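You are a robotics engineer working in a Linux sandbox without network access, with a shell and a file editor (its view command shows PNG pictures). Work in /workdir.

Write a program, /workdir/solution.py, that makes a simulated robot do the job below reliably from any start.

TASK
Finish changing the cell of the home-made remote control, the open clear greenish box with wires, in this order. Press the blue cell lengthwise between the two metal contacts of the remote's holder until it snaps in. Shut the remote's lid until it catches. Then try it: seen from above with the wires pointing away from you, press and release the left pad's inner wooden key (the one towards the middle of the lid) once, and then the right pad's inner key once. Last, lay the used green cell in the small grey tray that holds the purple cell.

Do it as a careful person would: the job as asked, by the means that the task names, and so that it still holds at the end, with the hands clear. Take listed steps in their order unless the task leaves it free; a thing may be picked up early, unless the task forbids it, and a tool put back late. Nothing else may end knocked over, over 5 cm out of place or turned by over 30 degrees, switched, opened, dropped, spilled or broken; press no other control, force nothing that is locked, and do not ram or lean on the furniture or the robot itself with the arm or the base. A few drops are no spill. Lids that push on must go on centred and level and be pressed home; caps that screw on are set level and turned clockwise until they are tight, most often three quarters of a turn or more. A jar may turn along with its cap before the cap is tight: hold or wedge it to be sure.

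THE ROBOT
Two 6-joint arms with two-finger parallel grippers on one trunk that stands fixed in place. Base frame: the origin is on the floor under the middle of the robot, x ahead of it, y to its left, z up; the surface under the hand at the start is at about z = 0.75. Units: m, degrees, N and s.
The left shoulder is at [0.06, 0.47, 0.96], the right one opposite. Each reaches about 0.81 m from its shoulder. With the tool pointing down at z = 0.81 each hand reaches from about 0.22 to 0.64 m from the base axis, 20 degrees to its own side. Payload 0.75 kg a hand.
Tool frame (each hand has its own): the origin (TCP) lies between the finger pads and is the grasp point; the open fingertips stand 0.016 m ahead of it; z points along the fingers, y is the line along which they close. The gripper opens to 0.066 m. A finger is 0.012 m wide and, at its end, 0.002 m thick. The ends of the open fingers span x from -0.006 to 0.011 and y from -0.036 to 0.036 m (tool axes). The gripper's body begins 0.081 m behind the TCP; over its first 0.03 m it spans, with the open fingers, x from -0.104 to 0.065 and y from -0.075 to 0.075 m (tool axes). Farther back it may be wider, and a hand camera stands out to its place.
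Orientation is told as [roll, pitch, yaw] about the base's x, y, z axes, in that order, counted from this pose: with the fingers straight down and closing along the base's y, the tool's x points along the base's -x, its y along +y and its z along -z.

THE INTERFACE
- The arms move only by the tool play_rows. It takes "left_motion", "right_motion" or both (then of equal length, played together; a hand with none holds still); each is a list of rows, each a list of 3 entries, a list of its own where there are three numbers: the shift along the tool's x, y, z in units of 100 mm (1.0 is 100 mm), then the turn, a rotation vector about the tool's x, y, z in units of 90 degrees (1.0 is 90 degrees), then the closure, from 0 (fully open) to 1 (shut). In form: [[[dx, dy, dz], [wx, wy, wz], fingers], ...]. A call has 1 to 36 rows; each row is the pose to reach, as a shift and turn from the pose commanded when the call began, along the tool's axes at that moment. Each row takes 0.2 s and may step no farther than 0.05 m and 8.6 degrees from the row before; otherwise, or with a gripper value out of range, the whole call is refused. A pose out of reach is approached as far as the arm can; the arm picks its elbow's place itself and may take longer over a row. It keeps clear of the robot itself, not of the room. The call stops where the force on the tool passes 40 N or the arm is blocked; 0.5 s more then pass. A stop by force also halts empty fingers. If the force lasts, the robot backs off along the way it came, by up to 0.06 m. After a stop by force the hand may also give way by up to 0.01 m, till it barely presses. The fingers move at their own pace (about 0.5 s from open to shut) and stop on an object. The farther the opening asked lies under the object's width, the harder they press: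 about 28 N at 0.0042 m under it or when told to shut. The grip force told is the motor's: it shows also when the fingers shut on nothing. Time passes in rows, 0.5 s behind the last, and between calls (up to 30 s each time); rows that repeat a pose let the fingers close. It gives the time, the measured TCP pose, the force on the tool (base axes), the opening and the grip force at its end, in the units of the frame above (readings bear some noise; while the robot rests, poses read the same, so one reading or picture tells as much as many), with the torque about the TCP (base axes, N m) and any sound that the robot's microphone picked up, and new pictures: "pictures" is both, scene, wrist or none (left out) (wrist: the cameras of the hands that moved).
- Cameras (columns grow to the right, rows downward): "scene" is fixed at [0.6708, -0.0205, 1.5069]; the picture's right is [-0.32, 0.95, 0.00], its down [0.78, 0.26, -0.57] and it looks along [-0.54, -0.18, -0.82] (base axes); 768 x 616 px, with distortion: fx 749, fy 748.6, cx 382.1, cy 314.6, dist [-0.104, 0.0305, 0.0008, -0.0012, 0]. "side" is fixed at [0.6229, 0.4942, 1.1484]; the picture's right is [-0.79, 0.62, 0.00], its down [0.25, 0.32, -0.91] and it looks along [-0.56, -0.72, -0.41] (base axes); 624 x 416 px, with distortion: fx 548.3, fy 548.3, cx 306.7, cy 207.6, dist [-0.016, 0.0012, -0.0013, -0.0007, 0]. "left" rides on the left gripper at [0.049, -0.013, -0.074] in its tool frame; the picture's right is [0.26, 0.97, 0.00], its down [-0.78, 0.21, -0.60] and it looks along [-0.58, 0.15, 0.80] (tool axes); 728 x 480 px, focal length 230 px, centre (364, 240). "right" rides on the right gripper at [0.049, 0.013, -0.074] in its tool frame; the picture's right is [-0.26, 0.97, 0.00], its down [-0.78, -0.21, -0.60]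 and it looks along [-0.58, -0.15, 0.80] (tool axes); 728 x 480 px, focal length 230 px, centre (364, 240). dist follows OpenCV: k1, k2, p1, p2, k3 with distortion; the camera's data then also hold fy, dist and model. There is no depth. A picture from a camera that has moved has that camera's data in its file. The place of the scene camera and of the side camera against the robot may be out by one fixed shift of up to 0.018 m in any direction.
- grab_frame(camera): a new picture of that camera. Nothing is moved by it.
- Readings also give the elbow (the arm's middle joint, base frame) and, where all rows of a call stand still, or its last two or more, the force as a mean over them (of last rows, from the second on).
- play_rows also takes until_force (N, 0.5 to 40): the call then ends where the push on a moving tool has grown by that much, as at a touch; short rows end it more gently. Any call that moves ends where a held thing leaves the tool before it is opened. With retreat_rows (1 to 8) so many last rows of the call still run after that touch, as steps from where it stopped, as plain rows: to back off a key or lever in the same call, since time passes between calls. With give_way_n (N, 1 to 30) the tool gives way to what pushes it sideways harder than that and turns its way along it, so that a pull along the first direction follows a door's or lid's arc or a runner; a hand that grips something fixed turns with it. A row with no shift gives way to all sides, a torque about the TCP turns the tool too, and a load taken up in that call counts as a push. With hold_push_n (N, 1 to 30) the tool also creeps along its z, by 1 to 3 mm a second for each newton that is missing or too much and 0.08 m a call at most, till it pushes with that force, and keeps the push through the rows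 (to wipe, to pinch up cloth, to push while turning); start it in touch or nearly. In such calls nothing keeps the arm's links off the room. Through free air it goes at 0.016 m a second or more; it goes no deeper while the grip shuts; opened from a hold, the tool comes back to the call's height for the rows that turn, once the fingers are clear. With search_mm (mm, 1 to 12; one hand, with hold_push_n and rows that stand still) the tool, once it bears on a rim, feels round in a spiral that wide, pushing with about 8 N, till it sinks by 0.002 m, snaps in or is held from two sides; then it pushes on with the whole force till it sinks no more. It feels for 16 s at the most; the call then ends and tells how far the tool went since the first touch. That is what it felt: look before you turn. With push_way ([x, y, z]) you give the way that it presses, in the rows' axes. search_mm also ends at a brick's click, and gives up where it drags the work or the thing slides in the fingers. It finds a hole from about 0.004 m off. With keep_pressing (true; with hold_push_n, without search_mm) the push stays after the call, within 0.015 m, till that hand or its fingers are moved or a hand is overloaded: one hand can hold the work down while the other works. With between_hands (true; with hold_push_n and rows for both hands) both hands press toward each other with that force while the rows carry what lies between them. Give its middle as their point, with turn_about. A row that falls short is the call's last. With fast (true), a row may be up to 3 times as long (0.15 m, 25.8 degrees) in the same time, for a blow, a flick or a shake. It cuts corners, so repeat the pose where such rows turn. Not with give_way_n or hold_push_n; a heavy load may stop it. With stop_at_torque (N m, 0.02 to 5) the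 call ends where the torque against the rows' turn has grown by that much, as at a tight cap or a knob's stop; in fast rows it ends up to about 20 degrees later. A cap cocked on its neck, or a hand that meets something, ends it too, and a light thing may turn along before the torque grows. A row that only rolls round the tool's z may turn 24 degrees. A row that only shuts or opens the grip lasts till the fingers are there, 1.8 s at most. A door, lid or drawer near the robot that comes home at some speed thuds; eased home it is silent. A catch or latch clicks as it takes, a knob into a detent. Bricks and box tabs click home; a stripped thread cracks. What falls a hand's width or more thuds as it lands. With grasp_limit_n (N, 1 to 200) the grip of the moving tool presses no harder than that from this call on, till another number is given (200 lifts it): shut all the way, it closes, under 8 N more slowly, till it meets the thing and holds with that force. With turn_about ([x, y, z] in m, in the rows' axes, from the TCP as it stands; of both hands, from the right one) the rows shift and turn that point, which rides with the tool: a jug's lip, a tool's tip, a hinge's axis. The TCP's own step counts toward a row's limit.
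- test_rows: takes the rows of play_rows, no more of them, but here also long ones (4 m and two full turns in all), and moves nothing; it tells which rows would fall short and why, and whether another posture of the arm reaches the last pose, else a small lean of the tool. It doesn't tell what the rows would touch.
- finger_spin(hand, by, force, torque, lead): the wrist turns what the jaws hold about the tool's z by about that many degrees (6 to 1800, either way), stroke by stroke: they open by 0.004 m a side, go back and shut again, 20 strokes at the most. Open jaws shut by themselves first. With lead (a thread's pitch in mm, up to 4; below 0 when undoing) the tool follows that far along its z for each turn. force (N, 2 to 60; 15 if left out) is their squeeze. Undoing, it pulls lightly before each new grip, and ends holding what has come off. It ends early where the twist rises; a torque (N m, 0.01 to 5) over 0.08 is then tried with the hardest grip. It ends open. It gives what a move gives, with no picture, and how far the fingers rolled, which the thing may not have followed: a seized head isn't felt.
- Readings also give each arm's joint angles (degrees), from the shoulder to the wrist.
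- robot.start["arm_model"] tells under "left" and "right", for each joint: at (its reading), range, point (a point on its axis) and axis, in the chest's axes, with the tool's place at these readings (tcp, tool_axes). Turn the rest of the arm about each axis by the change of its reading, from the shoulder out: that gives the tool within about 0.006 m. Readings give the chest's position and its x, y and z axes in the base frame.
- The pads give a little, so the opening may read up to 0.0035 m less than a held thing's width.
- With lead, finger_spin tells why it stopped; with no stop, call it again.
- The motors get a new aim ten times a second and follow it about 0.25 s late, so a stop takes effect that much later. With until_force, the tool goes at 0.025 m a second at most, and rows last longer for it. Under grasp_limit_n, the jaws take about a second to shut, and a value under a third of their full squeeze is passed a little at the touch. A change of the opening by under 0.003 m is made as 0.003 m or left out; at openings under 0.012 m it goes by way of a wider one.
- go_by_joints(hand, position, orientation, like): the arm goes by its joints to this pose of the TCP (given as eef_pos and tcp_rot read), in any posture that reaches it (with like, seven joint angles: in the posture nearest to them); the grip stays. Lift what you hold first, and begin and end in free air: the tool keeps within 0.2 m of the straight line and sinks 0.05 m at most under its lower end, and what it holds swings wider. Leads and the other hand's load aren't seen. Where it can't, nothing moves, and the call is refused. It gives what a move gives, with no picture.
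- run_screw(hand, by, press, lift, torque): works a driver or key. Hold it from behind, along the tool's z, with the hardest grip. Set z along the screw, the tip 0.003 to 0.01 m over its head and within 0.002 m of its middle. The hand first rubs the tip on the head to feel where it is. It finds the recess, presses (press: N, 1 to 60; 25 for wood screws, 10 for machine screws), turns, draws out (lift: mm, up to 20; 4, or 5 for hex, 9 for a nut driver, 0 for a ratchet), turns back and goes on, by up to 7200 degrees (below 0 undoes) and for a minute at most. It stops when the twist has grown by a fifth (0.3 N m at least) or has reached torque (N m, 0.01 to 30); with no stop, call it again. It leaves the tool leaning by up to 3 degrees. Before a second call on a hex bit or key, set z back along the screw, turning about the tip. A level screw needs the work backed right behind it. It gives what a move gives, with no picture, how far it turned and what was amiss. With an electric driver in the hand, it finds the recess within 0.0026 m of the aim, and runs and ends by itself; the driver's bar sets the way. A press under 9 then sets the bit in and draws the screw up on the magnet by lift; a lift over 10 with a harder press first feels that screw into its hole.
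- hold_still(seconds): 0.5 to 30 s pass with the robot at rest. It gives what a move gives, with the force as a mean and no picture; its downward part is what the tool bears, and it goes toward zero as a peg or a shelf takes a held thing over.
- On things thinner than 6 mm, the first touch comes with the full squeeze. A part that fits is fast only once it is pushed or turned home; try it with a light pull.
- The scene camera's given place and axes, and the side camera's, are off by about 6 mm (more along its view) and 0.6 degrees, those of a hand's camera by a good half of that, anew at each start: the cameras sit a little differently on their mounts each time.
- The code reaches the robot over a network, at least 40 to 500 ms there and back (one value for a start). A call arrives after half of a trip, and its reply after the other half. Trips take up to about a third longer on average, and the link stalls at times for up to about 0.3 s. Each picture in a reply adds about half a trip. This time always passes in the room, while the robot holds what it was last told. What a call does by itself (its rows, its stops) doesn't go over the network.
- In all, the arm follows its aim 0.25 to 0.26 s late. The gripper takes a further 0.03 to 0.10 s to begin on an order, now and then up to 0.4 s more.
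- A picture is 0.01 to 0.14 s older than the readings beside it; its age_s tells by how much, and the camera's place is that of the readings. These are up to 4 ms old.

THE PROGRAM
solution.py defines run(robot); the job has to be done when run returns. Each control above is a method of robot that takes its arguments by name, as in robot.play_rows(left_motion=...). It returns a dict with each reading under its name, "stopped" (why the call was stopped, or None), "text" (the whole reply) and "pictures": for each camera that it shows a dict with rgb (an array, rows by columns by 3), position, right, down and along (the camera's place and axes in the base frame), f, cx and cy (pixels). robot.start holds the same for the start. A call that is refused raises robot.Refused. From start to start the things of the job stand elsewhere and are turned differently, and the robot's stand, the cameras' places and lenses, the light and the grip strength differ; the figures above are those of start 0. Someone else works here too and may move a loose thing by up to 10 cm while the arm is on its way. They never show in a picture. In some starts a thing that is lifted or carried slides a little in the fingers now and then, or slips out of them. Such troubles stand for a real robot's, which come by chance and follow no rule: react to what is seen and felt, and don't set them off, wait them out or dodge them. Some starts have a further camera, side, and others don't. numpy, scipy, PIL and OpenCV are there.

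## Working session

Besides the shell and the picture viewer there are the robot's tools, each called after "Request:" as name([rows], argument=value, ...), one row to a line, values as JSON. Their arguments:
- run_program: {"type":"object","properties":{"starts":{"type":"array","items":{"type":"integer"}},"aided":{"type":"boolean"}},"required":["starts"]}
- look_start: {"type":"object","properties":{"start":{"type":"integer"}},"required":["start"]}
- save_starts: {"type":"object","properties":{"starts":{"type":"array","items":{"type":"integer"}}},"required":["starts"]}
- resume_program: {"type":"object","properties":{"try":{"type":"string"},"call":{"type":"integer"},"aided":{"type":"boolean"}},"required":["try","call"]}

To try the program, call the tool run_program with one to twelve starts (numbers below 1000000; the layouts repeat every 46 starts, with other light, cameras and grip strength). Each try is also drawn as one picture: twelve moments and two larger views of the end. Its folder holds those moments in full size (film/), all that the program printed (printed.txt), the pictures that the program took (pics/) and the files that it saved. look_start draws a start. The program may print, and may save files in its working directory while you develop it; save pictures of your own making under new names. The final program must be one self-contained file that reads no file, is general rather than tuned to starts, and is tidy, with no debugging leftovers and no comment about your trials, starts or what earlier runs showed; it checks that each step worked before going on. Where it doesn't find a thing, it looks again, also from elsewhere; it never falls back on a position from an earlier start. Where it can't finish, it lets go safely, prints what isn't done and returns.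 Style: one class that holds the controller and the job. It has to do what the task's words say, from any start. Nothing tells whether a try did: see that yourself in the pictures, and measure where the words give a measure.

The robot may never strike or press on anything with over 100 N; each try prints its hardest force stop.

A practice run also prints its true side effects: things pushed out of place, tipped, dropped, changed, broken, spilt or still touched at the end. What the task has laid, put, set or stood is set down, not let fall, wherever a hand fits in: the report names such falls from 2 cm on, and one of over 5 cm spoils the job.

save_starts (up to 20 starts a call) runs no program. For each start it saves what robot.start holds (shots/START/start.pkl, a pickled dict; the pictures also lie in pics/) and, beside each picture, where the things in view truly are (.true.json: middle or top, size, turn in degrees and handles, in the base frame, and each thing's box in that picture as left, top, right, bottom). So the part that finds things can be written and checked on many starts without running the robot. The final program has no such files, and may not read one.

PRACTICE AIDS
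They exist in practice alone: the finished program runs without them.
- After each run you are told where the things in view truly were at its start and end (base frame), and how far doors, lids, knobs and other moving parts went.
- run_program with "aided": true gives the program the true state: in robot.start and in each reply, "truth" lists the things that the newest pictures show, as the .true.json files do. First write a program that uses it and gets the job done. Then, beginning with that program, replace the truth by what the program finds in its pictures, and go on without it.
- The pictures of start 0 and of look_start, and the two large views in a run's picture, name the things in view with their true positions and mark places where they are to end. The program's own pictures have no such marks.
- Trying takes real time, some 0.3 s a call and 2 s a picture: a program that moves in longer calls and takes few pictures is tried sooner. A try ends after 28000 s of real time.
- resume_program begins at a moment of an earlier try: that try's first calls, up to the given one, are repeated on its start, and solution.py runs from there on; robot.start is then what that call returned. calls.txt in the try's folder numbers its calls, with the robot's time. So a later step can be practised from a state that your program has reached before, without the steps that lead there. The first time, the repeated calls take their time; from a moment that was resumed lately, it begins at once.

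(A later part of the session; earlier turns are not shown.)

Request:
run_program(starts=[680,681,682,683,684,685,686,687,688,689,690,691], aided=false)

```text
start 680: the program ran to its end; ended at 241 s after 174 calls; force stops 0; side effects: none; picture: runs/090_start680/film.png
truly, at the start (base frame, m): remote control middle [0.421, -0.132, 0.76], turned -101.0 degrees; remote control lid middle [0.361, -0.119, 0.792], turned to 120.2 degrees (shut 0.0, open 125.0); left pad inner key middle [0.357, -0.101, 0.795], slid to -0.0 (shut 0.0, open 0.002); right pad inner key middle [0.348, -0.14, 0.797], slid to -0.0 (shut 0.0, open 0.002); lithium cell middle [0.305, -0.007, 0.757], turned 118.0 degrees; cell tray top [0.39, 0.1, 0.753], turned -90.0 degrees; right pad forward key middle [0.339, -0.151, 0.809], slid to -0.0 (shut 0.0, open 0.002); right pad outer key middle [0.343, -0.165, 0.796], slid to -0.0 (shut 0.0, open 0.002); near gear motor flag middle [0.426, -0.233, 0.755], turned to 0.0 degrees (shut 0.0, open 360.0); near gear motor middle [0.449, -0.23, 0.755], turned 99.0 degrees; right pad reverse key middle [0.353, -0.153, 0.785], slid to -0.0 (shut 0.0, open 0.002); spare motor middle [0.435, -0.41, 0.758], turned -30.0 degrees; near small motor flag middle [0.443, -0.209, 0.758], turned to -0.0 degrees (shut 0.0, open 360.0); near small motor middle [0.448, -0.21, 0.758], turned 81.0 degrees; wire snippet middle [0.46, -0.38, 0.751], turned -70.0 degrees; lithium cell middle [0.414, 0.1, 0.761], turned -89.0 degrees
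truly, at the end (base frame, m): remote control middle [0.402, -0.131, 0.76], turned -108.0 degrees; remote control lid middle [0.401, -0.129, 0.77], turned to -0.0 degrees (shut 0.0, open 125.0); left pad inner key middle [0.413, -0.115, 0.775], slid to -0.0 (shut 0.0, open 0.002); right pad inner key middle [0.402, -0.154, 0.775], slid to -0.0 (shut 0.0, open 0.002); lithium cell middle [0.391, 0.099, 0.761], turned 91.0 degrees; cell tray top [0.39, 0.1, 0.753], turned -90.0 degrees; spare motor middle [0.435, -0.41, 0.758], turned -30.0 degrees; wire snippet middle [0.415, -0.469, 0.751], turned -20.0 degrees; craft stick offcut middle [0.425, 0.5, 0.751], turned -18.0 degrees; spare motor middle [0.44, -0.51, 0.758], turned -110.0 degrees; wire snippet middle [0.46, -0.38, 0.751], turned -70.0 degrees; craft stick offcut middle [0.425, 0.302, 0.751], turned 10.0 degrees; solder coil middle [0.49, -0.44, 0.754], turned -90.0 degrees; cardboard plate middle [0.5, 0.39, 0.751], turned -86.0 degrees; near gear motor flag middle [0.426, -0.233, 0.755], turned to 0.0 degrees (shut 0.0, open 360.0); near gear motor middle [0.449, -0.23, 0.755], turned 99.0 degrees
truly, parts that move: remote control lid turns from 0 (shut) to 125 (open) degrees: 120.2 at the start, -0 to 125 on the way, -0 at the end; left pad inner key slides from 0 (shut) to 2 (open) mm: -0 at the start, -0 to 1.5 on the way, -0 at the end; right pad inner key slides from 0 (shut) to 2 (open) mm: -0 at the start, -0 to 1.5 on the way, -0 at the end; right pad forward key slides from 0 (shut) to 2 (open) mm: -0 at the start, -0 to -0 on the way, -0 at the end; right pad outer key slides from 0 (shut) to 2 (open) mm: -0 at the start, -0 to 1.5 on the way, -0 at the end; near gear motor flag turns from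 0 (shut) to 360 (open) degrees: 0 at the start, 0 to 0 on the way, 0 at the end; right pad reverse key slides from 0 (shut) to 2 (open) mm: -0 at the start, -0 to -0 on the way, -0 at the end; near small motor flag turns from 0 (shut) to 360 (open) degrees: -0 at the start, -0 to 45336.7 on the way, 45336.7 at the end
The job is done.

start 681: the program ran to its end; ended at 285 s after 173 calls; force stops 0; side effects: none; picture: runs/090_start681/film.png
truly, at the start (base frame, m): remote control middle [0.412, 0.004, 0.76], turned -36.0 degrees; remote control lid middle [0.375, -0.045, 0.792], turned to 120.2 degrees (shut 0.0, open 125.0); left pad inner key middle [0.357, -0.041, 0.795], slid to -0.0 (shut 0.0, open 0.002); right pad inner key middle [0.389, -0.065, 0.797], slid to -0.0 (shut 0.0, open 0.002); lithium cell middle [0.303, 0.071, 0.757], turned -138.0 degrees; cell tray top [0.39, 0.15, 0.753], turned -90.0 degrees; lithium cell middle [0.414, 0.15, 0.761], turned -89.0 degrees; cell tray middle [0.39, 0.15, 0.757], turned -90.0 degrees; craft stick middle [0.49, 0.235, 0.751], turned -87.0 degrees; craft stick middle [0.497, 0.262, 0.751], turned -80.0 degrees; right pad forward key middle [0.395, -0.078, 0.809], slid to -0.0 (shut 0.0, open 0.002); far small motor middle [0.476, 0.072, 0.758], turned 143.0 degrees; far small motor flag middle [0.472, 0.068, 0.758], turned to -0.0 degrees (shut 0.0, open 360.0); left pad forward key middle [0.342, -0.039, 0.808], slid to -0.0 (shut 0.0, open 0.002); craft stick middle [0.504, 0.289, 0.751], turned -87.0 degrees; left pad outer key middle [0.334, -0.025, 0.797], slid to -0.0 (shut 0.0, open 0.002)
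truly, at the end (base frame, m): remote control middle [0.422, 0.007, 0.76], turned -34.0 degrees; remote control lid middle [0.42, 0.006, 0.77], turned to -0.0 degrees (shut 0.0, open 125.0); left pad inner key middle [0.409, 0.021, 0.775], slid to -0.0 (shut 0.0, open 0.002); right pad inner key middle [0.444, 0.0, 0.775], slid to -0.0 (shut 0.0, open 0.002); lithium cell middle [0.389, 0.147, 0.761], turned 92.0 degrees; cell tray top [0.39, 0.15, 0.753], turned -90.0 degrees; spare motor middle [0.44, -0.46, 0.758], turned -110.0 degrees; craft stick offcut middle [0.425, 0.352, 0.751], turned 10.0 degrees; spare motor middle [0.435, -0.36, 0.758], turned -30.0 degrees; spare motor shaft middle [0.444, -0.344, 0.758], turned to -0.0 degrees (shut 0.0, open 360.0); craft stick offcut middle [0.425, 0.55, 0.751], turned -18.0 degrees; wire snippet middle [0.46, -0.329, 0.751], turned -70.0 degrees; solder coil middle [0.49, -0.39, 0.754], turned -90.0 degrees; cardboard plate middle [0.5, 0.44, 0.751], turned -86.0 degrees; craft stick middle [0.49, 0.316, 0.751], turned -82.0 degrees; craft stick middle [0.504, 0.289, 0.751], turned -87.0 degrees
truly, parts that move: remote control lid turns from 0 (shut) to 125 (open) degrees: 120.2 at the start, -0 to 122.4 on the way, -0 at the end; left pad inner key slides from 0 (shut) to 2 (open) mm: -0 at the start, -0 to 1.5 on the way, -0 at the end; right pad inner key slides from 0 (shut) to 2 (open) mm: -0 at the start, -0 to 1.5 on the way, -0 at the end; right pad forward key slides from 0 (shut) to 2 (open) mm: -0 at the start, -0 to -0 on the way, -0 at the end; far small motor flag turns from 0 (shut) to 360 (open) degrees: -0 at the start, -0 to 51818.5 on the way, 51818.5 at the end; left pad forward key slides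 from 0 (shut) to 2 (open) mm: -0 at the start, -0 to -0 on the way, -0 at the end; left pad outer key slides from 0 (shut) to 2 (open) mm: -0 at the start, -0 to -0 on the way, -0 at the end; right pad outer key slides from 0 (shut) to 2 (open) mm: -0 at the start, -0 to -0 on the way, -0 at the end
The job is done.

start 682: the program ran to its end; ended at 257 s after 178 calls; force stops 0; side effects: none; picture: runs/090_start682/film.png
truly, at the start (base frame, m): remote control middle [0.477, -0.172, 0.76], turned -85.0 degrees; remote control lid middle [0.416, -0.176, 0.792], turned to 120.2 degrees (shut 0.0, open 125.0); left pad inner key middle [0.407, -0.159, 0.795], slid to -0.0 (shut 0.0, open 0.002); right pad inner key middle [0.409, -0.199, 0.797], slid to -0.0 (shut 0.0, open 0.002); lithium cell middle [0.382, 0.019, 0.757], turned 24.0 degrees; cell tray top [0.44, 0.1, 0.753], turned -90.0 degrees; left pad outer key middle [0.404, -0.131, 0.797], slid to -0.0 (shut 0.0, open 0.002); left pad forward key middle [0.399, -0.146, 0.808], slid to -0.0 (shut 0.0, open 0.002); cell tray middle [0.44, 0.1, 0.757], turned -90.0 degrees; lithium cell middle [0.464, 0.1, 0.761], turned -89.0 degrees; left pad reverse key middle [0.412, -0.145, 0.785], slid to -0.0 (shut 0.0, open 0.002); right pad forward key middle [0.404, -0.213, 0.809], slid to -0.0 (shut 0.0, open 0.002); right pad outer key middle [0.412, -0.224, 0.796], slid to -0.0 (shut 0.0, open 0.002); right pad reverse key middle [0.417, -0.211, 0.785], slid to -0.0 (shut 0.0, open 0.002); lithium cell middle [0.4, -0.17, 0.757], turned -90.0 degrees; spare motor middle [0.485, -0.41, 0.758], turned -30.0 degrees
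truly, at the end (base frame, m): remote control middle [0.505, -0.178, 0.76], turned -85.0 degrees; remote control lid middle [0.503, -0.177, 0.77], turned to -0.0 degrees (shut 0.0, open 125.0); left pad inner key middle [0.508, -0.159, 0.775], slid to -0.0 (shut 0.0, open 0.002); right pad inner key middle [0.514, -0.199, 0.775], slid to -0.0 (shut 0.0, open 0.002); lithium cell middle [0.44, 0.1, 0.761], turned 90.0 degrees; cell tray top [0.44, 0.1, 0.753], turned -90.0 degrees; spare motor middle [0.485, -0.41, 0.758], turned -30.0 degrees; craft stick offcut middle [0.475, 0.5, 0.751], turned -18.0 degrees; spare motor middle [0.49, -0.51, 0.758], turned -110.0 degrees; craft stick offcut middle [0.475, 0.302, 0.751], turned 10.0 degrees; wire snippet middle [0.51, -0.379, 0.751], turned -70.0 degrees; solder coil middle [0.54, -0.44, 0.754], turned -90.0 degrees; cardboard plate middle [0.55, 0.39, 0.751], turned -86.0 degrees; near gear motor flag middle [0.509, -0.267, 0.755], turned to 0.0 degrees (shut 0.0, open 360.0); right pad reverse key middle [0.501, -0.212, 0.775], slid to -0.0 (shut 0.0, open 0.002); right pad outer key middle [0.515, -0.224, 0.775], slid to -0.0 (shut 0.0, open 0.002)
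truly, parts that move: remote control lid turns from 0 (shut) to 125 (open) degrees: 120.2 at the start, -0 to 122.4 on the way, -0 at the end; left pad inner key slides from 0 (shut) to 2 (open) mm: -0 at the start, -0 to 1.5 on the way, -0 at the end; right pad inner key slides from 0 (shut) to 2 (open) mm: -0 at the start, -0 to 1.5 on the way, -0 at the end; left pad outer key slides from 0 (shut) to 2 (open) mm: -0 at the start, -0 to -0 on the way, -0 at the end; left pad forward key slides from 0 (shut) to 2 (open) mm: -0 at the start, -0 to -0 on the way, -0 at the end; left pad reverse key slides from 0 (shut) to 2 (open) mm: -0 at the start, -0 to -0 on the way, -0 at the end; right pad forward key slides from 0 (shut) to 2 (open) mm: -0 at the start, -0 to -0 on the way, -0 at the end; right pad outer key slides from 0 (shut) to 2 (open) mm: -0 at the start, -0 to -0 on the way, -0 at the end
Setback: the blue cell is not where it was.
The job is done.

start 683: the program ran to its end; ended at 280 s after 167 calls; force stops 0; side effects: none; picture: runs/090_start683/film.png
truly, at the start (base frame, m): remote control middle [0.473, -0.072, 0.76], turned 134.0 degrees; remote control lid middle [0.518, -0.03, 0.792], turned to 120.2 degrees (shut 0.0, open 125.0); left pad inner key middle [0.535, -0.038, 0.795], slid to -0.0 (shut 0.0, open 0.002); right pad inner key middle [0.508, -0.008, 0.797], slid to -0.0 (shut 0.0, open 0.002); lithium cell middle [0.35, -0.014, 0.757], turned -96.0 degrees; cell tray top [0.44, 0.05, 0.753], turned -90.0 degrees; lithium cell middle [0.4, -0.22, 0.757], turned -90.0 degrees; far small motor middle [0.398, -0.127, 0.758], turned -48.0 degrees; far small motor flag middle [0.402, -0.123, 0.758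], turned to -0.0 degrees (shut 0.0, open 360.0); blue and red wire middle [0.369, -0.125, 0.753]; green and black wire middle [0.371, -0.123, 0.754]; green and black wire middle [0.334, -0.135, 0.753]; far gear motor middle [0.378, -0.119, 0.755], turned -56.0 degrees; blue and red wire middle [0.334, -0.133, 0.753]; far gear motor flag middle [0.396, -0.106, 0.755], turned to -0.0 degrees (shut 0.0, open 360.0); near gear motor flag middle [0.387, -0.019, 0.755], turned to 0.0 degrees (shut 0.0, open 360.0)
truly, at the end (base frame, m): remote control middle [0.47, -0.089, 0.76], turned 132.0 degrees; remote control lid middle [0.472, -0.089, 0.77], turned to -0.0 degrees (shut 0.0, open 125.0); left pad inner key middle [0.478, -0.106, 0.775], slid to -0.0 (shut 0.0, open 0.002); right pad inner key middle [0.45, -0.077, 0.775], slid to -0.0 (shut 0.0, open 0.002); lithium cell middle [0.438, 0.048, 0.761], turned 90.0 degrees; cell tray top [0.44, 0.05, 0.753], turned -90.0 degrees; craft stick offcut middle [0.475, 0.45, 0.751], turned -18.0 degrees; spare motor middle [0.485, -0.46, 0.758], turned -30.0 degrees; spare motor middle [0.49, -0.56, 0.758], turned -110.0 degrees; craft stick offcut middle [0.475, 0.252, 0.751], turned 10.0 degrees; solder coil middle [0.54, -0.49, 0.754], turned -90.0 degrees; cardboard plate middle [0.55, 0.34, 0.751], turned -86.0 degrees; cardboard plate middle [0.55, 0.52, 0.751], turned -97.0 degrees; green and black wire middle [0.341, -0.131, 0.757]; blue and red wire middle [0.341, -0.129, 0.756]; blue and red wire middle [0.362, -0.127, 0.755]
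truly, parts that move: remote control lid turns from 0 (shut) to 125 (open) degrees: 120.2 at the start, -0 to 123 on the way, -0 at the end; left pad inner key slides from 0 (shut) to 2 (open) mm: -0 at the start, -0 to 1.5 on the way, -0 at the end; right pad inner key slides from 0 (shut) to 2 (open) mm: -0 at the start, -0 to 1.5 on the way, -0 at the end; far small motor flag turns from 0 (shut) to 360 (open) degrees: -0 at the start, -0.1 to 31278.8 on the way, 31278.8 at the end; far gear motor flag turns from 0 (shut) to 360 (open) degrees: -0 at the start, -0 to -0 on the way, -0 at the end; near gear motor flag turns from 0 (shut) to 360 (open) degrees: 0 at the start, 0 to 0 on the way, 0 at the end; right pad forward key slides from 0 (shut) to 2 (open) mm: -0 at the start, -0 to -0 on the way, -0 at the end; right pad outer key slides from 0 (shut) to 2 (open) mm: -0 at the start, -0 to -0 on the way, -0 at the end
The job is done.

start 684: the program ran to its end; ended at 330 s after 201 calls; force stops 0; side effects: none; picture: runs/090_start684/film.png
truly, at the start (base frame, m): remote control middle [0.508, 0.126, 0.76], turned -102.0 degrees; remote control lid middle [0.448, 0.139, 0.792], turned to 120.2 degrees (shut 0.0, open 125.0); left pad inner key middle [0.444, 0.158, 0.795], slid to -0.0 (shut 0.0, open 0.002); right pad inner key middle [0.435, 0.119, 0.797], slid to -0.0 (shut 0.0, open 0.002); lithium cell middle [0.299, 0.059, 0.757], turned -120.0 degrees; cell tray top [0.39, 0.15, 0.753], turned -90.0 degrees; left pad forward key middle [0.44, 0.173, 0.808], slid to -0.0 (shut 0.0, open 0.002); left pad outer key middle [0.449, 0.185, 0.797], slid to -0.0 (shut 0.0, open 0.002); left pad reverse key middle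 [0.453, 0.17, 0.785], slid to -0.0 (shut 0.0, open 0.002); right pad forward key middle [0.426, 0.108, 0.809], slid to -0.0 (shut 0.0, open 0.002); right pad outer key middle [0.43, 0.094, 0.796], slid to -0.0 (shut 0.0, open 0.002); lithium cell middle [0.414, 0.15, 0.761], turned -89.0 degrees; right pad reverse key middle [0.439, 0.106, 0.785], slid to -0.0 (shut 0.0, open 0.002); cell tray middle [0.39, 0.15, 0.757], turned -90.0 degrees; craft stick middle [0.49, 0.235, 0.751], turned -87.0 degrees; craft stick middle [0.497, 0.262, 0.751], turned -80.0 degrees
truly, at the end (base frame, m): remote control middle [0.515, 0.129, 0.76], turned -102.0 degrees; remote control lid middle [0.513, 0.13, 0.77], turned to -0.0 degrees (shut 0.0, open 125.0); left pad inner key middle [0.524, 0.146, 0.775], slid to -0.0 (shut 0.0, open 0.002); right pad inner key middle [0.517, 0.106, 0.775], slid to -0.0 (shut 0.0, open 0.002); lithium cell middle [0.388, 0.151, 0.761], turned 91.0 degrees; cell tray top [0.39, 0.15, 0.753], turned -90.0 degrees; craft stick offcut middle [0.425, 0.352, 0.751], turned 10.0 degrees; spare motor middle [0.435, -0.36, 0.758], turned -30.0 degrees; spare motor middle [0.44, -0.46, 0.758], turned -110.0 degrees; craft stick offcut middle [0.425, 0.55, 0.751], turned -18.0 degrees; solder coil middle [0.49, -0.39, 0.754], turned -90.0 degrees; cardboard plate middle [0.5, 0.44, 0.751], turned -86.0 degrees; craft stick middle [0.49, 0.316, 0.751], turned -82.0 degrees; craft stick middle [0.504, 0.289, 0.751], turned -87.0 degrees; craft stick middle [0.497, 0.262, 0.751], turned -80.0 degrees; craft stick middle [0.49, 0.235, 0.751], turned -87.0 degrees
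truly, parts that move: remote control lid turns from 0 (shut) to 125 (open) degrees: 120.2 at the start, -0 to 121.8 on the way, -0 at the end; left pad inner key slides from 0 (shut) to 2 (open) mm: -0 at the start, -0 to 1.5 on the way, -0 at the end; right pad inner key slides from 0 (shut) to 2 (open) mm: -0 at the start, -0 to 1.5 on the way, -0 at the end; left pad forward key slides from 0 (shut) to 2 (open) mm: -0 at the start, -0 to -0 on the way, -0 at the end; left pad outer key slides from 0 (shut) to 2 (open) mm: -0 at the start, -0 to -0 on the way, -0 at the end; left pad reverse key slides from 0 (shut) to 2 (open) mm: -0 at the start, -0 to -0 on the way, -0 at the end; right pad forward key slides from 0 (shut) to 2 (open) mm: -0 at the start, -0 to -0 on the way, -0 at the end; right pad outer key slides from 0 (shut) to 2 (open) mm: -0 at the start, -0 to -0 on the way, -0 at the end
The job is done.

start 685: the program ran to its end; ended at 274 s after 193 calls; force stops 0; side effects: none; picture: runs/090_start685/film.png
truly, at the start (base frame, m): remote control middle [0.4, -0.012, 0.76], turned 175.0 degrees; remote control lid middle [0.406, 0.049, 0.792], turned to 120.3 degrees (shut 0.0, open 125.0); left pad inner key middle [0.424, 0.055, 0.795], slid to -0.0 (shut 0.0, open 0.002); right pad inner key middle [0.384, 0.06, 0.797], slid to -0.0 (shut 0.0, open 0.002); lithium cell middle [0.325, 0.072, 0.757], turned -82.0 degrees; cell tray top [0.39, 0.15, 0.753], turned -90.0 degrees; right pad forward key middle [0.372, 0.068, 0.809], slid to -0.0 (shut 0.0, open 0.002); right pad outer key middle [0.359, 0.062, 0.796], slid to -0.0 (shut 0.0, open 0.002); left pad forward key middle [0.438, 0.061, 0.808], slid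 to -0.0 (shut 0.0, open 0.002); right pad reverse key middle [0.372, 0.054, 0.785], slid to -0.0 (shut 0.0, open 0.002); cell tray middle [0.39, 0.15, 0.757], turned -90.0 degrees; left pad outer key middle [0.452, 0.054, 0.797], slid to -0.0 (shut 0.0, open 0.002); lithium cell middle [0.414, 0.15, 0.761], turned -89.0 degrees; left pad reverse key middle [0.437, 0.048, 0.785], slid to -0.0 (shut 0.0, open 0.002); near gear motor middle [0.306, -0.05, 0.755], turned 15.0 degrees; near small motor middle [0.326, -0.048, 0.758], turned -3.0 degrees
truly, at the end (base frame, m): remote control middle [0.391, -0.015, 0.76], turned 175.0 degrees; remote control lid middle [0.392, -0.014, 0.77], turned to -0.0 degrees (shut 0.0, open 125.0); left pad inner key middle [0.409, -0.022, 0.775], slid to -0.0 (shut 0.0, open 0.002); right pad inner key middle [0.368, -0.02, 0.775], slid to -0.0 (shut 0.0, open 0.002); lithium cell middle [0.389, 0.15, 0.761], turned 91.0 degrees; cell tray top [0.39, 0.15, 0.753], turned -90.0 degrees; spare motor middle [0.44, -0.46, 0.758], turned -110.0 degrees; spare motor middle [0.435, -0.36, 0.758], turned -30.0 degrees; craft stick offcut middle [0.425, 0.352, 0.751], turned 10.0 degrees; craft stick offcut middle [0.425, 0.55, 0.751], turned -18.0 degrees; solder coil middle [0.49, -0.39, 0.754], turned -90.0 degrees; cardboard plate middle [0.5, 0.44, 0.751], turned -86.0 degrees; craft stick middle [0.49, 0.316, 0.751], turned -82.0 degrees; craft stick middle [0.504, 0.289, 0.751], turned -87.0 degrees; pliers middle [0.455, -0.632, 0.756], turned -78.0 degrees; craft stick middle [0.497, 0.262, 0.751], turned -80.0 degrees
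truly, parts that move: remote control lid turns from 0 (shut) to 125 (open) degrees: 120.3 at the start, -0 to 124.1 on the way, -0 at the end; left pad inner key slides from 0 (shut) to 2 (open) mm: -0 at the start, -0 to 1.5 on the way, -0 at the end; right pad inner key slides from 0 (shut) to 2 (open) mm: -0 at the start, -0 to 1.5 on the way, -0 at the end; right pad forward key slides from 0 (shut) to 2 (open) mm: -0 at the start, -0 to -0 on the way, -0 at the end; right pad outer key slides from 0 (shut) to 2 (open) mm: -0 at the start, -0 to -0 on the way, -0 at the end; left pad forward key slides from 0 (shut) to 2 (open) mm: -0 at the start, -0 to -0 on the way, -0 at the end; right pad reverse key slides from 0 (shut) to 2 (open) mm: -0 at the start, -0 to -0 on the way, -0 at the end; left pad outer key slides from 0 (shut) to 2 (open) mm: -0 at the start, -0 to -0 on the way, -0 at the end
The job is done.

start 686: the program ran to its end; ended at 200 s after 152 calls; force stops 0; side effects: none; picture: runs/090_start686/film.png
truly, at the start (base frame, m): remote control middle [0.387, -0.102, 0.761], turned 15.0 degrees; remote control lid middle [0.403, -0.163, 0.791], turned to 121.0 degrees (shut 0.0, open 125.0); left pad inner key middle [0.388, -0.175, 0.794], slid to -0.0 (shut 0.0, open 0.002); right pad inner key middle [0.427, -0.165, 0.795], slid to -0.0 (shut 0.0, open 0.002); lithium cell middle [0.243, 0.081, 0.757], turned -110.0 degrees; cell tray top [0.34, 0.1, 0.753], turned -90.0 degrees; spare motor middle [0.385, -0.41, 0.758], turned -30.0 degrees; wire snippet middle [0.41, -0.379, 0.751], turned -70.0 degrees; solder coil middle [0.44, -0.44, 0.754], turned -90.0 degrees; brass tip cleaner middle [0.525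, -0.415, 0.761], turned -90.0 degrees; far small motor middle [0.374, -0.01, 0.758], turned -166.0 degrees; far small motor flag middle [0.375, -0.015, 0.758], turned to 0.0 degrees (shut 0.0, open 360.0); far gear motor middle [0.39, 0.004, 0.755], turned -175.0 degrees; wire snippet middle [0.365, -0.469, 0.751], turned -20.0 degrees; lithium cell middle [0.364, 0.1, 0.761], turned -89.0 degrees; far gear motor flag middle [0.393, -0.018, 0.755], turned to -0.0 degrees (shut 0.0, open 360.0)
truly, at the end (base frame, m): remote control middle [0.383, -0.095, 0.76], turned 12.0 degrees; remote control lid middle [0.383, -0.097, 0.77], turned to -0.0 degrees (shut 0.0, open 125.0); left pad inner key middle [0.364, -0.094, 0.775], slid to -0.0 (shut 0.0, open 0.002); right pad inner key middle [0.403, -0.084, 0.775], slid to -0.0 (shut 0.0, open 0.002); lithium cell middle [0.339, 0.1, 0.761], turned -91.0 degrees; cell tray top [0.34, 0.1, 0.753], turned -90.0 degrees; spare motor middle [0.385, -0.41, 0.758], turned -30.0 degrees; craft stick offcut middle [0.375, 0.5, 0.751], turned -18.0 degrees; spare motor middle [0.39, -0.51, 0.758], turned -110.0 degrees; craft stick offcut middle [0.375, 0.302, 0.751], turned 10.0 degrees; solder coil middle [0.44, -0.44, 0.754], turned -90.0 degrees; cardboard plate middle [0.45, 0.39, 0.751], turned -86.0 degrees; wire snippet middle [0.376, -0.575, 0.751], turned -120.0 degrees; craft stick middle [0.44, 0.266, 0.751], turned -82.0 degrees; cardboard plate middle [0.45, 0.57, 0.751], turned -97.0 degrees; brass tip cleaner middle [0.525, -0.415, 0.761], turned -90.0 degrees
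truly, parts that move: remote control lid turns from 0 (shut) to 125 (open) degrees: 121 at the start, -0 to 122.5 on the way, -0 at the end; left pad inner key slides from 0 (shut) to 2 (open) mm: -0 at the start, -0 to 1.5 on the way, -0 at the end; right pad inner key slides from 0 (shut) to 2 (open) mm: -0 at the start, -0 to 1.5 on the way, -0 at the end; far small motor flag turns from 0 (shut) to 360 (open) degrees: 0 at the start, 0 to 38997.2 on the way, 38997.2 at the end; far gear motor flag turns from 0 (shut) to 360 (open) degrees: -0 at the start, -0 to -0 on the way, -0 at the end; test button slides from 0 (shut) to 2 (open) mm: -0 at the start, -0 to -0 on the way, -0 at the end; left pad forward key slides from 0 (shut) to 2 (open) mm: -0 at the start, -0 to -0 on the way, -0 at the end; right pad forward key slides from 0 (shut) to 2 (open) mm: -0 at the start, -0 to -0 on the way, -0 at the end
The job is done.

start 687: the program ran to its end; ended at 248 s after 158 calls; force stops 0; side effects: none; picture: runs/090_start687/film.png
truly, at the start (base frame, m): remote control middle [0.356, -0.015, 0.764], turned 59.0 degrees; remote control lid middle [0.413, -0.049, 0.787], turned to 125.0 degrees (shut 0.0, open 125.0); left pad inner key middle [0.411, -0.069, 0.788], slid to -0.0 (shut 0.0, open 0.002); right pad inner key middle [0.432, -0.034, 0.79], slid to -0.0 (shut 0.0, open 0.002); lithium cell middle [0.247, 0.123, 0.757], turned 33.0 degrees; cell tray top [0.34, 0.15, 0.753], turned -90.0 degrees; left pad forward key middle [0.412, -0.085, 0.799], slid to -0.0 (shut 0.0, open 0.002); left pad outer key middle [0.398, -0.093, 0.79], slid to -0.0 (shut 0.0, open 0.002); left pad reverse key middle [0.397, -0.076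, 0.779], slid to -0.0 (shut 0.0, open 0.002); craft stick middle [0.454, 0.289, 0.751], turned -87.0 degrees; craft stick middle [0.44, 0.316, 0.751], turned -82.0 degrees; craft stick middle [0.447, 0.262, 0.751], turned -80.0 degrees; craft stick offcut middle [0.515, 0.345, 0.751], turned -50.0 degrees; craft stick middle [0.44, 0.235, 0.751], turned -87.0 degrees; right pad forward key middle [0.447, -0.028, 0.8], slid to -0.0 (shut 0.0, open 0.002); bottle cap middle [0.58, 0.313, 0.76], turned -90.0 degrees
truly, at the end (base frame, m): remote control middle [0.35, -0.016, 0.762], turned 55.0 degrees; remote control lid middle [0.35, -0.018, 0.773], turned to -0.0 degrees (shut 0.0, open 125.0); left pad inner key middle [0.334, -0.028, 0.777], slid to -0.0 (shut 0.0, open 0.002); right pad inner key middle [0.357, 0.005, 0.779], slid to -0.0 (shut 0.0, open 0.002); lithium cell middle [0.337, 0.152, 0.761], turned 90.0 degrees; cell tray top [0.333, 0.15, 0.753], turned -90.0 degrees; spare motor middle [0.39, -0.46, 0.758], turned -110.0 degrees; craft stick offcut middle [0.375, 0.352, 0.751], turned 10.0 degrees; spare motor middle [0.385, -0.36, 0.758], turned -30.0 degrees; solder coil middle [0.44, -0.39, 0.754], turned -90.0 degrees; cardboard plate middle [0.45, 0.44, 0.751], turned -86.0 degrees; craft stick middle [0.44, 0.316, 0.751], turned -82.0 degrees; craft stick middle [0.454, 0.289, 0.751], turned -87.0 degrees; craft stick middle [0.447, 0.262, 0.751], turned -80.0 degrees; pliers middle [0.404, -0.632, 0.756], turned -78.0 degrees; craft stick offcut middle [0.515, 0.345, 0.751], turned -50.0 degrees
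truly, parts that move: remote control lid turns from 0 (shut) to 125 (open) degrees: 125 at the start, -0 to 125 on the way, -0 at the end; left pad inner key slides from 0 (shut) to 2 (open) mm: -0 at the start, -0 to 1.5 on the way, -0 at the end; right pad inner key slides from 0 (shut) to 2 (open) mm: -0 at the start, -0 to 1.5 on the way, -0 at the end; left pad forward key slides from 0 (shut) to 2 (open) mm: -0 at the start, -0 to -0 on the way, -0 at the end; left pad outer key slides from 0 (shut) to 2 (open) mm: -0 at the start, -0 to -0 on the way, -0 at the end; left pad reverse key slides from 0 (shut) to 2 (open) mm: -0 at the start, -0 to -0 on the way, -0 at the end; right pad forward key slides from 0 (shut) to 2 (open) mm: -0 at the start, -0 to -0 on the way, -0 at the end; right pad outer key slides from 0 (shut) to 2 (open) mm: -0 at the start, -0 to -0 on the way, -0 at the end
The job is done.

start 688: the program ran to its end; ended at 218 s after 155 calls; force stops 0; side effects: none; picture: runs/090_start688/film.png
truly, at the start (base frame, m): remote control middle [0.387, -0.03, 0.76], turned 138.0 degrees; remote control lid middle [0.428, 0.015, 0.792], turned to 120.2 degrees (shut 0.0, open 125.0); left pad inner key middle [0.447, 0.009, 0.795], slid to -0.0 (shut 0.0, open 0.002); right pad inner key middle [0.417, 0.037, 0.797], slid to -0.0 (shut 0.0, open 0.002); lithium cell middle [0.244, 0.051, 0.757], turned -106.0 degrees; cell tray top [0.34, 0.1, 0.753], turned -90.0 degrees; right pad forward key middle [0.412, 0.05, 0.809], slid to -0.0 (shut 0.0, open 0.002); right pad outer key middle [0.398, 0.053, 0.796], slid to -0.0 (shut 0.0, open 0.002); lithium cell middle [0.364, 0.1, 0.761], turned -89.0 degrees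; cell tray middle [0.34, 0.1, 0.757], turned -90.0 degrees; right pad reverse key middle [0.404, 0.039, 0.785], slid to -0.0 (shut 0.0, open 0.002); far small motor middle [0.316, -0.091, 0.758], turned -43.0 degrees; far small motor flag middle [0.32, -0.087, 0.758], turned to -0.0 degrees (shut 0.0, open 360.0); lithium cell middle [0.3, -0.17, 0.757], turned -90.0 degrees; craft stick middle [0.44, 0.185, 0.751], turned -87.0 degrees; left pad forward key middle [0.461, 0.005, 0.808], slid to -0.0 (shut 0.0, open 0.002)
truly, at the end (base frame, m): remote control middle [0.386, -0.04, 0.76], turned 137.0 degrees; remote control lid middle [0.387, -0.04, 0.77], turned to -0.0 degrees (shut 0.0, open 125.0); left pad inner key middle [0.396, -0.057, 0.775], slid to -0.0 (shut 0.0, open 0.002); right pad inner key middle [0.365, -0.03, 0.775], slid to -0.0 (shut 0.0, open 0.002); lithium cell middle [0.339, 0.102, 0.761], turned -90.0 degrees; cell tray top [0.341, 0.1, 0.753], turned -90.0 degrees; spare motor middle [0.385, -0.41, 0.758], turned -30.0 degrees; craft stick offcut middle [0.375, 0.5, 0.751], turned -18.0 degrees; spare motor middle [0.39, -0.51, 0.758], turned -110.0 degrees; craft stick offcut middle [0.375, 0.302, 0.751], turned 10.0 degrees; solder coil middle [0.44, -0.44, 0.754], turned -90.0 degrees; cardboard plate middle [0.45, 0.39, 0.751], turned -86.0 degrees; craft stick middle [0.44, 0.266, 0.751], turned -82.0 degrees; cardboard plate middle [0.45, 0.57, 0.751], turned -97.0 degrees; brass tip cleaner middle [0.525, -0.415, 0.761], turned -90.0 degrees; craft stick offcut middle [0.525, 0.485, 0.751], turned -75.0 degrees
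truly, parts that move: remote control lid turns from 0 (shut) to 125 (open) degrees: 120.2 at the start, -0 to 121.6 on the way, -0 at the end; left pad inner key slides from 0 (shut) to 2 (open) mm: -0 at the start, -0 to 1.5 on the way, -0 at the end; right pad inner key slides from 0 (shut) to 2 (open) mm: -0 at the start, -0 to 1.5 on the way, -0 at the end; right pad forward key slides from 0 (shut) to 2 (open) mm: -0 at the start, -0 to -0 on the way, -0 at the end; right pad outer key slides from 0 (shut) to 2 (open) mm: -0 at the start, -0 to -0 on the way, -0 at the end; right pad reverse key slides from 0 (shut) to 2 (open) mm: -0 at the start, -0 to -0 on the way, -0 at the end; far small motor flag turns from 0 (shut) to 360 (open) degrees: -0 at the start, -0 to -0 on the way, -0 at the end; left pad forward key slides from 0 (shut) to 2 (open) mm: -0 at the start, -0 to -0 on the way, -0 at the end
The job is done.

start 689: the program ran to its end; ended at 255 s after 186 calls; force stops 0; side effects: none; picture: runs/090_start689/film.png
truly, at the start (base frame, m): remote control middle [0.52, 0.083, 0.76], turned -174.0 degrees; remote control lid middle [0.514, 0.144, 0.792], turned to 120.2 degrees (shut 0.0, open 125.0); left pad inner key middle [0.531, 0.153, 0.795], slid to -0.0 (shut 0.0, open 0.002); right pad inner key middle [0.491, 0.15, 0.797], slid to -0.0 (shut 0.0, open 0.002); lithium cell middle [0.329, 0.077, 0.757], turned 149.0 degrees; cell tray top [0.39, 0.15, 0.753], turned -90.0 degrees; lithium cell middle [0.35, -0.12, 0.757], turned -90.0 degrees; right pad forward key middle [0.477, 0.155, 0.809], slid to -0.0 (shut 0.0, open 0.002); near gear motor middle [0.435, 0.027, 0.755], turned 27.0 degrees;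 near gear motor flag middle [0.426, 0.047, 0.755], turned to 0.0 degrees (shut 0.0, open 360.0); craft stick middle [0.49, 0.316, 0.751], turned -82.0 degrees; craft stick offcut middle [0.425, 0.352, 0.751], turned 10.0 degrees; craft stick middle [0.504, 0.289, 0.751], turned -87.0 degrees; craft stick middle [0.497, 0.262, 0.751], turned -80.0 degrees; left pad forward key middle [0.544, 0.162, 0.808], slid to -0.0 (shut 0.0, open 0.002); right pad outer key middle [0.466, 0.147, 0.796], slid to -0.0 (shut 0.0, open 0.002)
truly, at the end (base frame, m): remote control middle [0.508, 0.075, 0.76], turned -171.0 degrees; remote control lid middle [0.509, 0.076, 0.77], turned to -0.0 degrees (shut 0.0, open 125.0); left pad inner key middle [0.527, 0.073, 0.775], slid to -0.0 (shut 0.0, open 0.002); right pad inner key middle [0.487, 0.064, 0.775], slid to -0.0 (shut 0.0, open 0.002); lithium cell middle [0.388, 0.15, 0.761], turned 90.0 degrees; cell tray top [0.389, 0.15, 0.753], turned -90.0 degrees; spare motor middle [0.44, -0.46, 0.758], turned -110.0 degrees; craft stick offcut middle [0.425, 0.352, 0.751], turned 10.0 degrees; spare motor middle [0.435, -0.36, 0.758], turned -30.0 degrees; craft stick offcut middle [0.425, 0.55, 0.751], turned -18.0 degrees; solder coil middle [0.49, -0.39, 0.754], turned -90.0 degrees; cardboard plate middle [0.5, 0.44, 0.751], turned -86.0 degrees; craft stick middle [0.49, 0.316, 0.751], turned -82.0 degrees; craft stick middle [0.504, 0.289, 0.751], turned -87.0 degrees; pliers middle [0.455, -0.632, 0.756], turned -78.0 degrees; craft stick middle [0.497, 0.262, 0.751], turned -80.0 degrees
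truly, parts that move: remote control lid turns from 0 (shut) to 125 (open) degrees: 120.2 at the start, -0 to 122.7 on the way, -0 at the end; left pad inner key slides from 0 (shut) to 2 (open) mm: -0 at the start, -0 to 1.5 on the way, -0 at the end; right pad inner key slides from 0 (shut) to 2 (open) mm: -0 at the start, -0 to 1.5 on the way, -0 at the end; right pad forward key slides from 0 (shut) to 2 (open) mm: -0 at the start, -0 to -0 on the way, -0 at the end; near gear motor flag turns from 0 (shut) to 360 (open) degrees: 0 at the start, 0 to 0 on the way, 0 at the end; left pad forward key slides from 0 (shut) to 2 (open) mm: -0 at the start, -0 to -0 on the way, -0 at the end; right pad outer key slides from 0 (shut) to 2 (open) mm: -0 at the start, -0 to -0 on the way, -0 at the end; near small motor flag turns from 0 (shut) to 360 (open) degrees: -0 at the start, -0 to 44427.2 on the way, 44427.2 at the end
The job is done.

start 690: the program ran to its end; ended at 246 s after 176 calls; force stops 0; side effects: none; picture: runs/090_start690/film.png
truly, at the start (base frame, m): remote control middle [0.376, -0.056, 0.76], turned -71.0 degrees; remote control lid middle [0.318, -0.076, 0.792], turned to 120.2 degrees (shut 0.0, open 125.0); left pad inner key middle [0.305, -0.062, 0.795], slid to -0.0 (shut 0.0, open 0.002); right pad inner key middle [0.318, -0.1, 0.797], slid to -0.0 (shut 0.0, open 0.002); lithium cell middle [0.243, -0.008, 0.757], turned -6.0 degrees; cell tray top [0.34, 0.1, 0.753], turned -90.0 degrees; left pad forward key middle [0.294, -0.052, 0.808], slid to -0.0 (shut 0.0, open 0.002); left pad outer key middle [0.295, -0.036, 0.797], slid to -0.0 (shut 0.0, open 0.002); lithium cell middle [0.364, 0.1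, 0.761], turned -89.0 degrees; left pad reverse key middle [0.306, -0.047, 0.785], slid to -0.0 (shut 0.0, open 0.002); right pad forward key middle [0.316, -0.115, 0.809], slid to -0.0 (shut 0.0, open 0.002); cell tray middle [0.34, 0.1, 0.757], turned -90.0 degrees; right pad outer key middle [0.326, -0.124, 0.796], slid to -0.0 (shut 0.0, open 0.002); right pad reverse key middle [0.328, -0.109, 0.785], slid to -0.0 (shut 0.0, open 0.002); lithium cell middle [0.3, -0.17, 0.757], turned -90.0 degrees; far small motor flag middle [0.462, -0.038, 0.758], turned to -0.0 degrees (shut 0.0, open 360.0)
truly, at the end (base frame, m): remote control middle [0.389, -0.057, 0.76], turned -72.0 degrees; remote control lid middle [0.387, -0.057, 0.77], turned to -0.0 degrees (shut 0.0, open 125.0); left pad inner key middle [0.388, -0.038, 0.775], slid to -0.0 (shut 0.0, open 0.002); right pad inner key middle [0.402, -0.076, 0.775], slid to -0.0 (shut 0.0, open 0.002); lithium cell middle [0.338, 0.097, 0.761], turned -90.0 degrees; cell tray top [0.342, 0.1, 0.753], turned -90.0 degrees; spare motor middle [0.385, -0.41, 0.758], turned -30.0 degrees; wire snippet middle [0.365, -0.469, 0.751], turned -20.0 degrees; craft stick offcut middle [0.375, 0.5, 0.751], turned -18.0 degrees; spare motor middle [0.39, -0.51, 0.758], turned -110.0 degrees; wire snippet middle [0.41, -0.38, 0.751], turned -70.0 degrees; solder coil middle [0.44, -0.44, 0.754], turned -90.0 degrees; craft stick offcut middle [0.375, 0.302, 0.751], turned 10.0 degrees; cardboard plate middle [0.45, 0.39, 0.751], turned -86.0 degrees; cardboard plate middle [0.45, 0.57, 0.751], turned -97.0 degrees; craft stick middle [0.44, 0.266, 0.751], turned -82.0 degrees
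truly, parts that move: remote control lid turns from 0 (shut) to 125 (open) degrees: 120.2 at the start, -0 to 121.5 on the way, -0 at the end; left pad inner key slides from 0 (shut) to 2 (open) mm: -0 at the start, -0 to 1.5 on the way, -0 at the end; right pad inner key slides from 0 (shut) to 2 (open) mm: -0 at the start, -0 to 1.5 on the way, -0 at the end; left pad forward key slides from 0 (shut) to 2 (open) mm: -0 at the start, -0 to -0 on the way, -0 at the end; left pad outer key slides from 0 (shut) to 2 (open) mm: -0 at the start, -0 to -0 on the way, -0 at the end; left pad reverse key slides from 0 (shut) to 2 (open) mm: -0 at the start, -0 to -0 on the way, -0 at the end; right pad forward key slides from 0 (shut) to 2 (open) mm: -0 at the start, -0 to -0 on the way, -0 at the end; right pad outer key slides from 0 (shut) to 2 (open) mm: -0 at the start, -0 to -0 on the way, -0 at the end
The job is done.

start 691: the program ran to its end; ended at 338 s after 254 calls; force stops 0; side effects: none; picture: runs/090_start691/film.png
truly, at the start (base frame, m): remote control middle [0.603, 0.1, 0.76], turned -55.0 degrees; remote control lid middle [0.552, 0.066, 0.792], turned to 120.2 degrees (shut 0.0, open 125.0); left pad inner key middle [0.536, 0.076, 0.795], slid to -0.0 (shut 0.0, open 0.002); right pad inner key middle [0.559, 0.043, 0.797], slid to -0.0 (shut 0.0, open 0.002); lithium cell middle [0.371, 0.071, 0.757], turned 175.0 degrees; cell tray top [0.44, 0.15, 0.753], turned -90.0 degrees; lithium cell middle [0.4, -0.12, 0.757], turned -90.0 degrees; right pad forward key middle [0.56, 0.028, 0.809], slid to -0.0 (shut 0.0, open 0.002); left pad forward key middle [0.522, 0.083, 0.808], slid to -0.0 (shut 0.0, open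 0.002); left pad outer key middle [0.52, 0.099, 0.797], slid to -0.0 (shut 0.0, open 0.002); right pad outer key middle [0.573, 0.022, 0.796], slid to -0.0 (shut 0.0, open 0.002); right pad reverse key middle [0.571, 0.037, 0.785], slid to -0.0 (shut 0.0, open 0.002); left pad reverse key middle [0.533, 0.091, 0.785], slid to -0.0 (shut 0.0, open 0.002); cell tray middle [0.44, 0.15, 0.757], turned -90.0 degrees; lithium cell middle [0.464, 0.15, 0.761], turned -89.0 degrees; spare motor middle [0.485, -0.36, 0.758], turned -30.0 degrees
truly, at the end (base frame, m): remote control middle [0.585, 0.124, 0.76], turned -61.0 degrees; remote control lid middle [0.583, 0.124, 0.77], turned to -0.0 degrees (shut 0.0, open 125.0); left pad inner key middle [0.58, 0.142, 0.775], slid to -0.0 (shut 0.0, open 0.002); right pad inner key middle [0.601, 0.108, 0.775], slid to -0.0 (shut 0.0, open 0.002); lithium cell middle [0.441, 0.147, 0.761], turned 92.0 degrees; cell tray top [0.44, 0.15, 0.753], turned -90.0 degrees; craft stick offcut middle [0.475, 0.352, 0.751], turned 10.0 degrees; spare motor middle [0.49, -0.46, 0.758], turned -110.0 degrees; spare motor middle [0.485, -0.36, 0.758], turned -30.0 degrees; craft stick offcut middle [0.475, 0.55, 0.751], turned -18.0 degrees; solder coil middle [0.54, -0.39, 0.754], turned -90.0 degrees; cardboard plate middle [0.55, 0.44, 0.751], turned -86.0 degrees; craft stick middle [0.54, 0.316, 0.751], turned -82.0 degrees; craft stick middle [0.554, 0.289, 0.751], turned -87.0 degrees; pliers middle [0.505, -0.632, 0.756], turned -78.0 degrees; craft stick middle [0.547, 0.262, 0.751], turned -80.0 degrees
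truly, parts that move: remote control lid turns from 0 (shut) to 125 (open) degrees: 120.2 at the start, -0 to 125 on the way, -0 at the end; left pad inner key slides from 0 (shut) to 2 (open) mm: -0 at the start, -0 to 1.5 on the way, -0 at the end; right pad inner key slides from 0 (shut) to 2 (open) mm: -0 at the start, -0 to 1.5 on the way, -0 at the end; right pad forward key slides from 0 (shut) to 2 (open) mm: -0 at the start, -0 to -0 on the way, -0 at the end; left pad forward key slides from 0 (shut) to 2 (open) mm: -0 at the start, -0 to -0 on the way, -0 at the end; left pad outer key slides from 0 (shut) to 2 (open) mm: -0 at the start, -0 to -0 on the way, -0 at the end; right pad outer key slides from 0 (shut) to 2 (open) mm: -0 at the start, -0 to -0 on the way, -0 at the end; right pad reverse key slides from 0 (shut) to 2 (open) mm: -0 at the start, -0 to -0 on the way, -0 at the end
The job is done.
```

```bash
cd /workdir; ls runs/090_start680 runs/090_start680/film; cat runs/090_start680/printed.txt; cut -c1-220 runs/090_start680/calls.txt | sed -n 60,135p
```

```text
runs/090_start680:
calls.txt
film
film.png
pics
printed.txt
solution.py

runs/090_start680/film:
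00_0s.png
01_19s.png
02_28s.png
03_48s.png
04_67s.png
05_84s.png
06_111s.png
07_132s.png
08_156s.png
09_177s.png
10_204s.png
11_241s.png
The job is done.
60 75.8 s grab_frame
61 78.4 s play_rows
62 78.5 s grab_frame
63 81.2 s play_rows
64 83.0 s play_rows
65 83.0 s grab_frame
66 84.3 s play_rows
67 85.2 s play_rows
68 87.1 s play_rows
69 87.1 s grab_frame
70 88.7 s play_rows
71 88.8 s grab_frame
72 90.5 s play_rows
73 90.5 s grab_frame
74 92.0 s play_rows
75 92.0 s grab_frame
76 93.3 s play_rows
77 93.4 s grab_frame
78 97.7 s play_rows
79 99.6 s play_rows
80 101.2 s play_rows
81 101.2 s grab_frame
82 102.5 s play_rows
83 102.6 s grab_frame
84 104.7 s play_rows
85 104.7 s grab_frame
86 106.6 s play_rows
87 106.8 s grab_frame
88 108.1 s play_rows
89 109.4 s play_rows
90 110.6 s play_rows
91 111.8 s play_rows
92 113.0 s play_rows
93 114.1 s play_rows
94 115.5 s play_rows
95 117.4 s play_rows
96 117.5 s grab_frame
97 119.0 s play_rows
98 120.9 s play_rows
99 124.9 s play_rows
100 125.0 s grab_frame
101 128.3 s play_rows
102 128.4 s grab_frame
103 131.4 s play_rows
104 131.5 s grab_frame
105 133.0 s play_rows
106 134.0 s play_rows
107 134.1 s grab_frame
108 135.8 s play_rows
109 135.9 s grab_frame
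110 137.9 s play_rows
111 138.0 s grab_frame
112 139.1 s play_rows
113 139.2 s grab_frame
114 143.3 s play_rows
115 144.5 s play_rows
116 145.5 s play_rows
117 145.5 s grab_frame
118 147.4 s play_rows
119 147.5 s grab_frame
120 148.8 s play_rows
121 148.8 s grab_frame
122 152.9 s play_rows
123 154.1 s play_rows
124 154.2 s grab_frame
125 155.9 s play_rows
126 156.0 s grab_frame
127 157.8 s play_rows
128 157.9 s grab_frame
129 161.4 s play_rows
130 162.7 s play_rows
131 164.9 s play_rows
132 164.9 s grab_frame
133 166.6 s play_rows
134 166.7 s grab_frame
135 167.8 s play_rows
```

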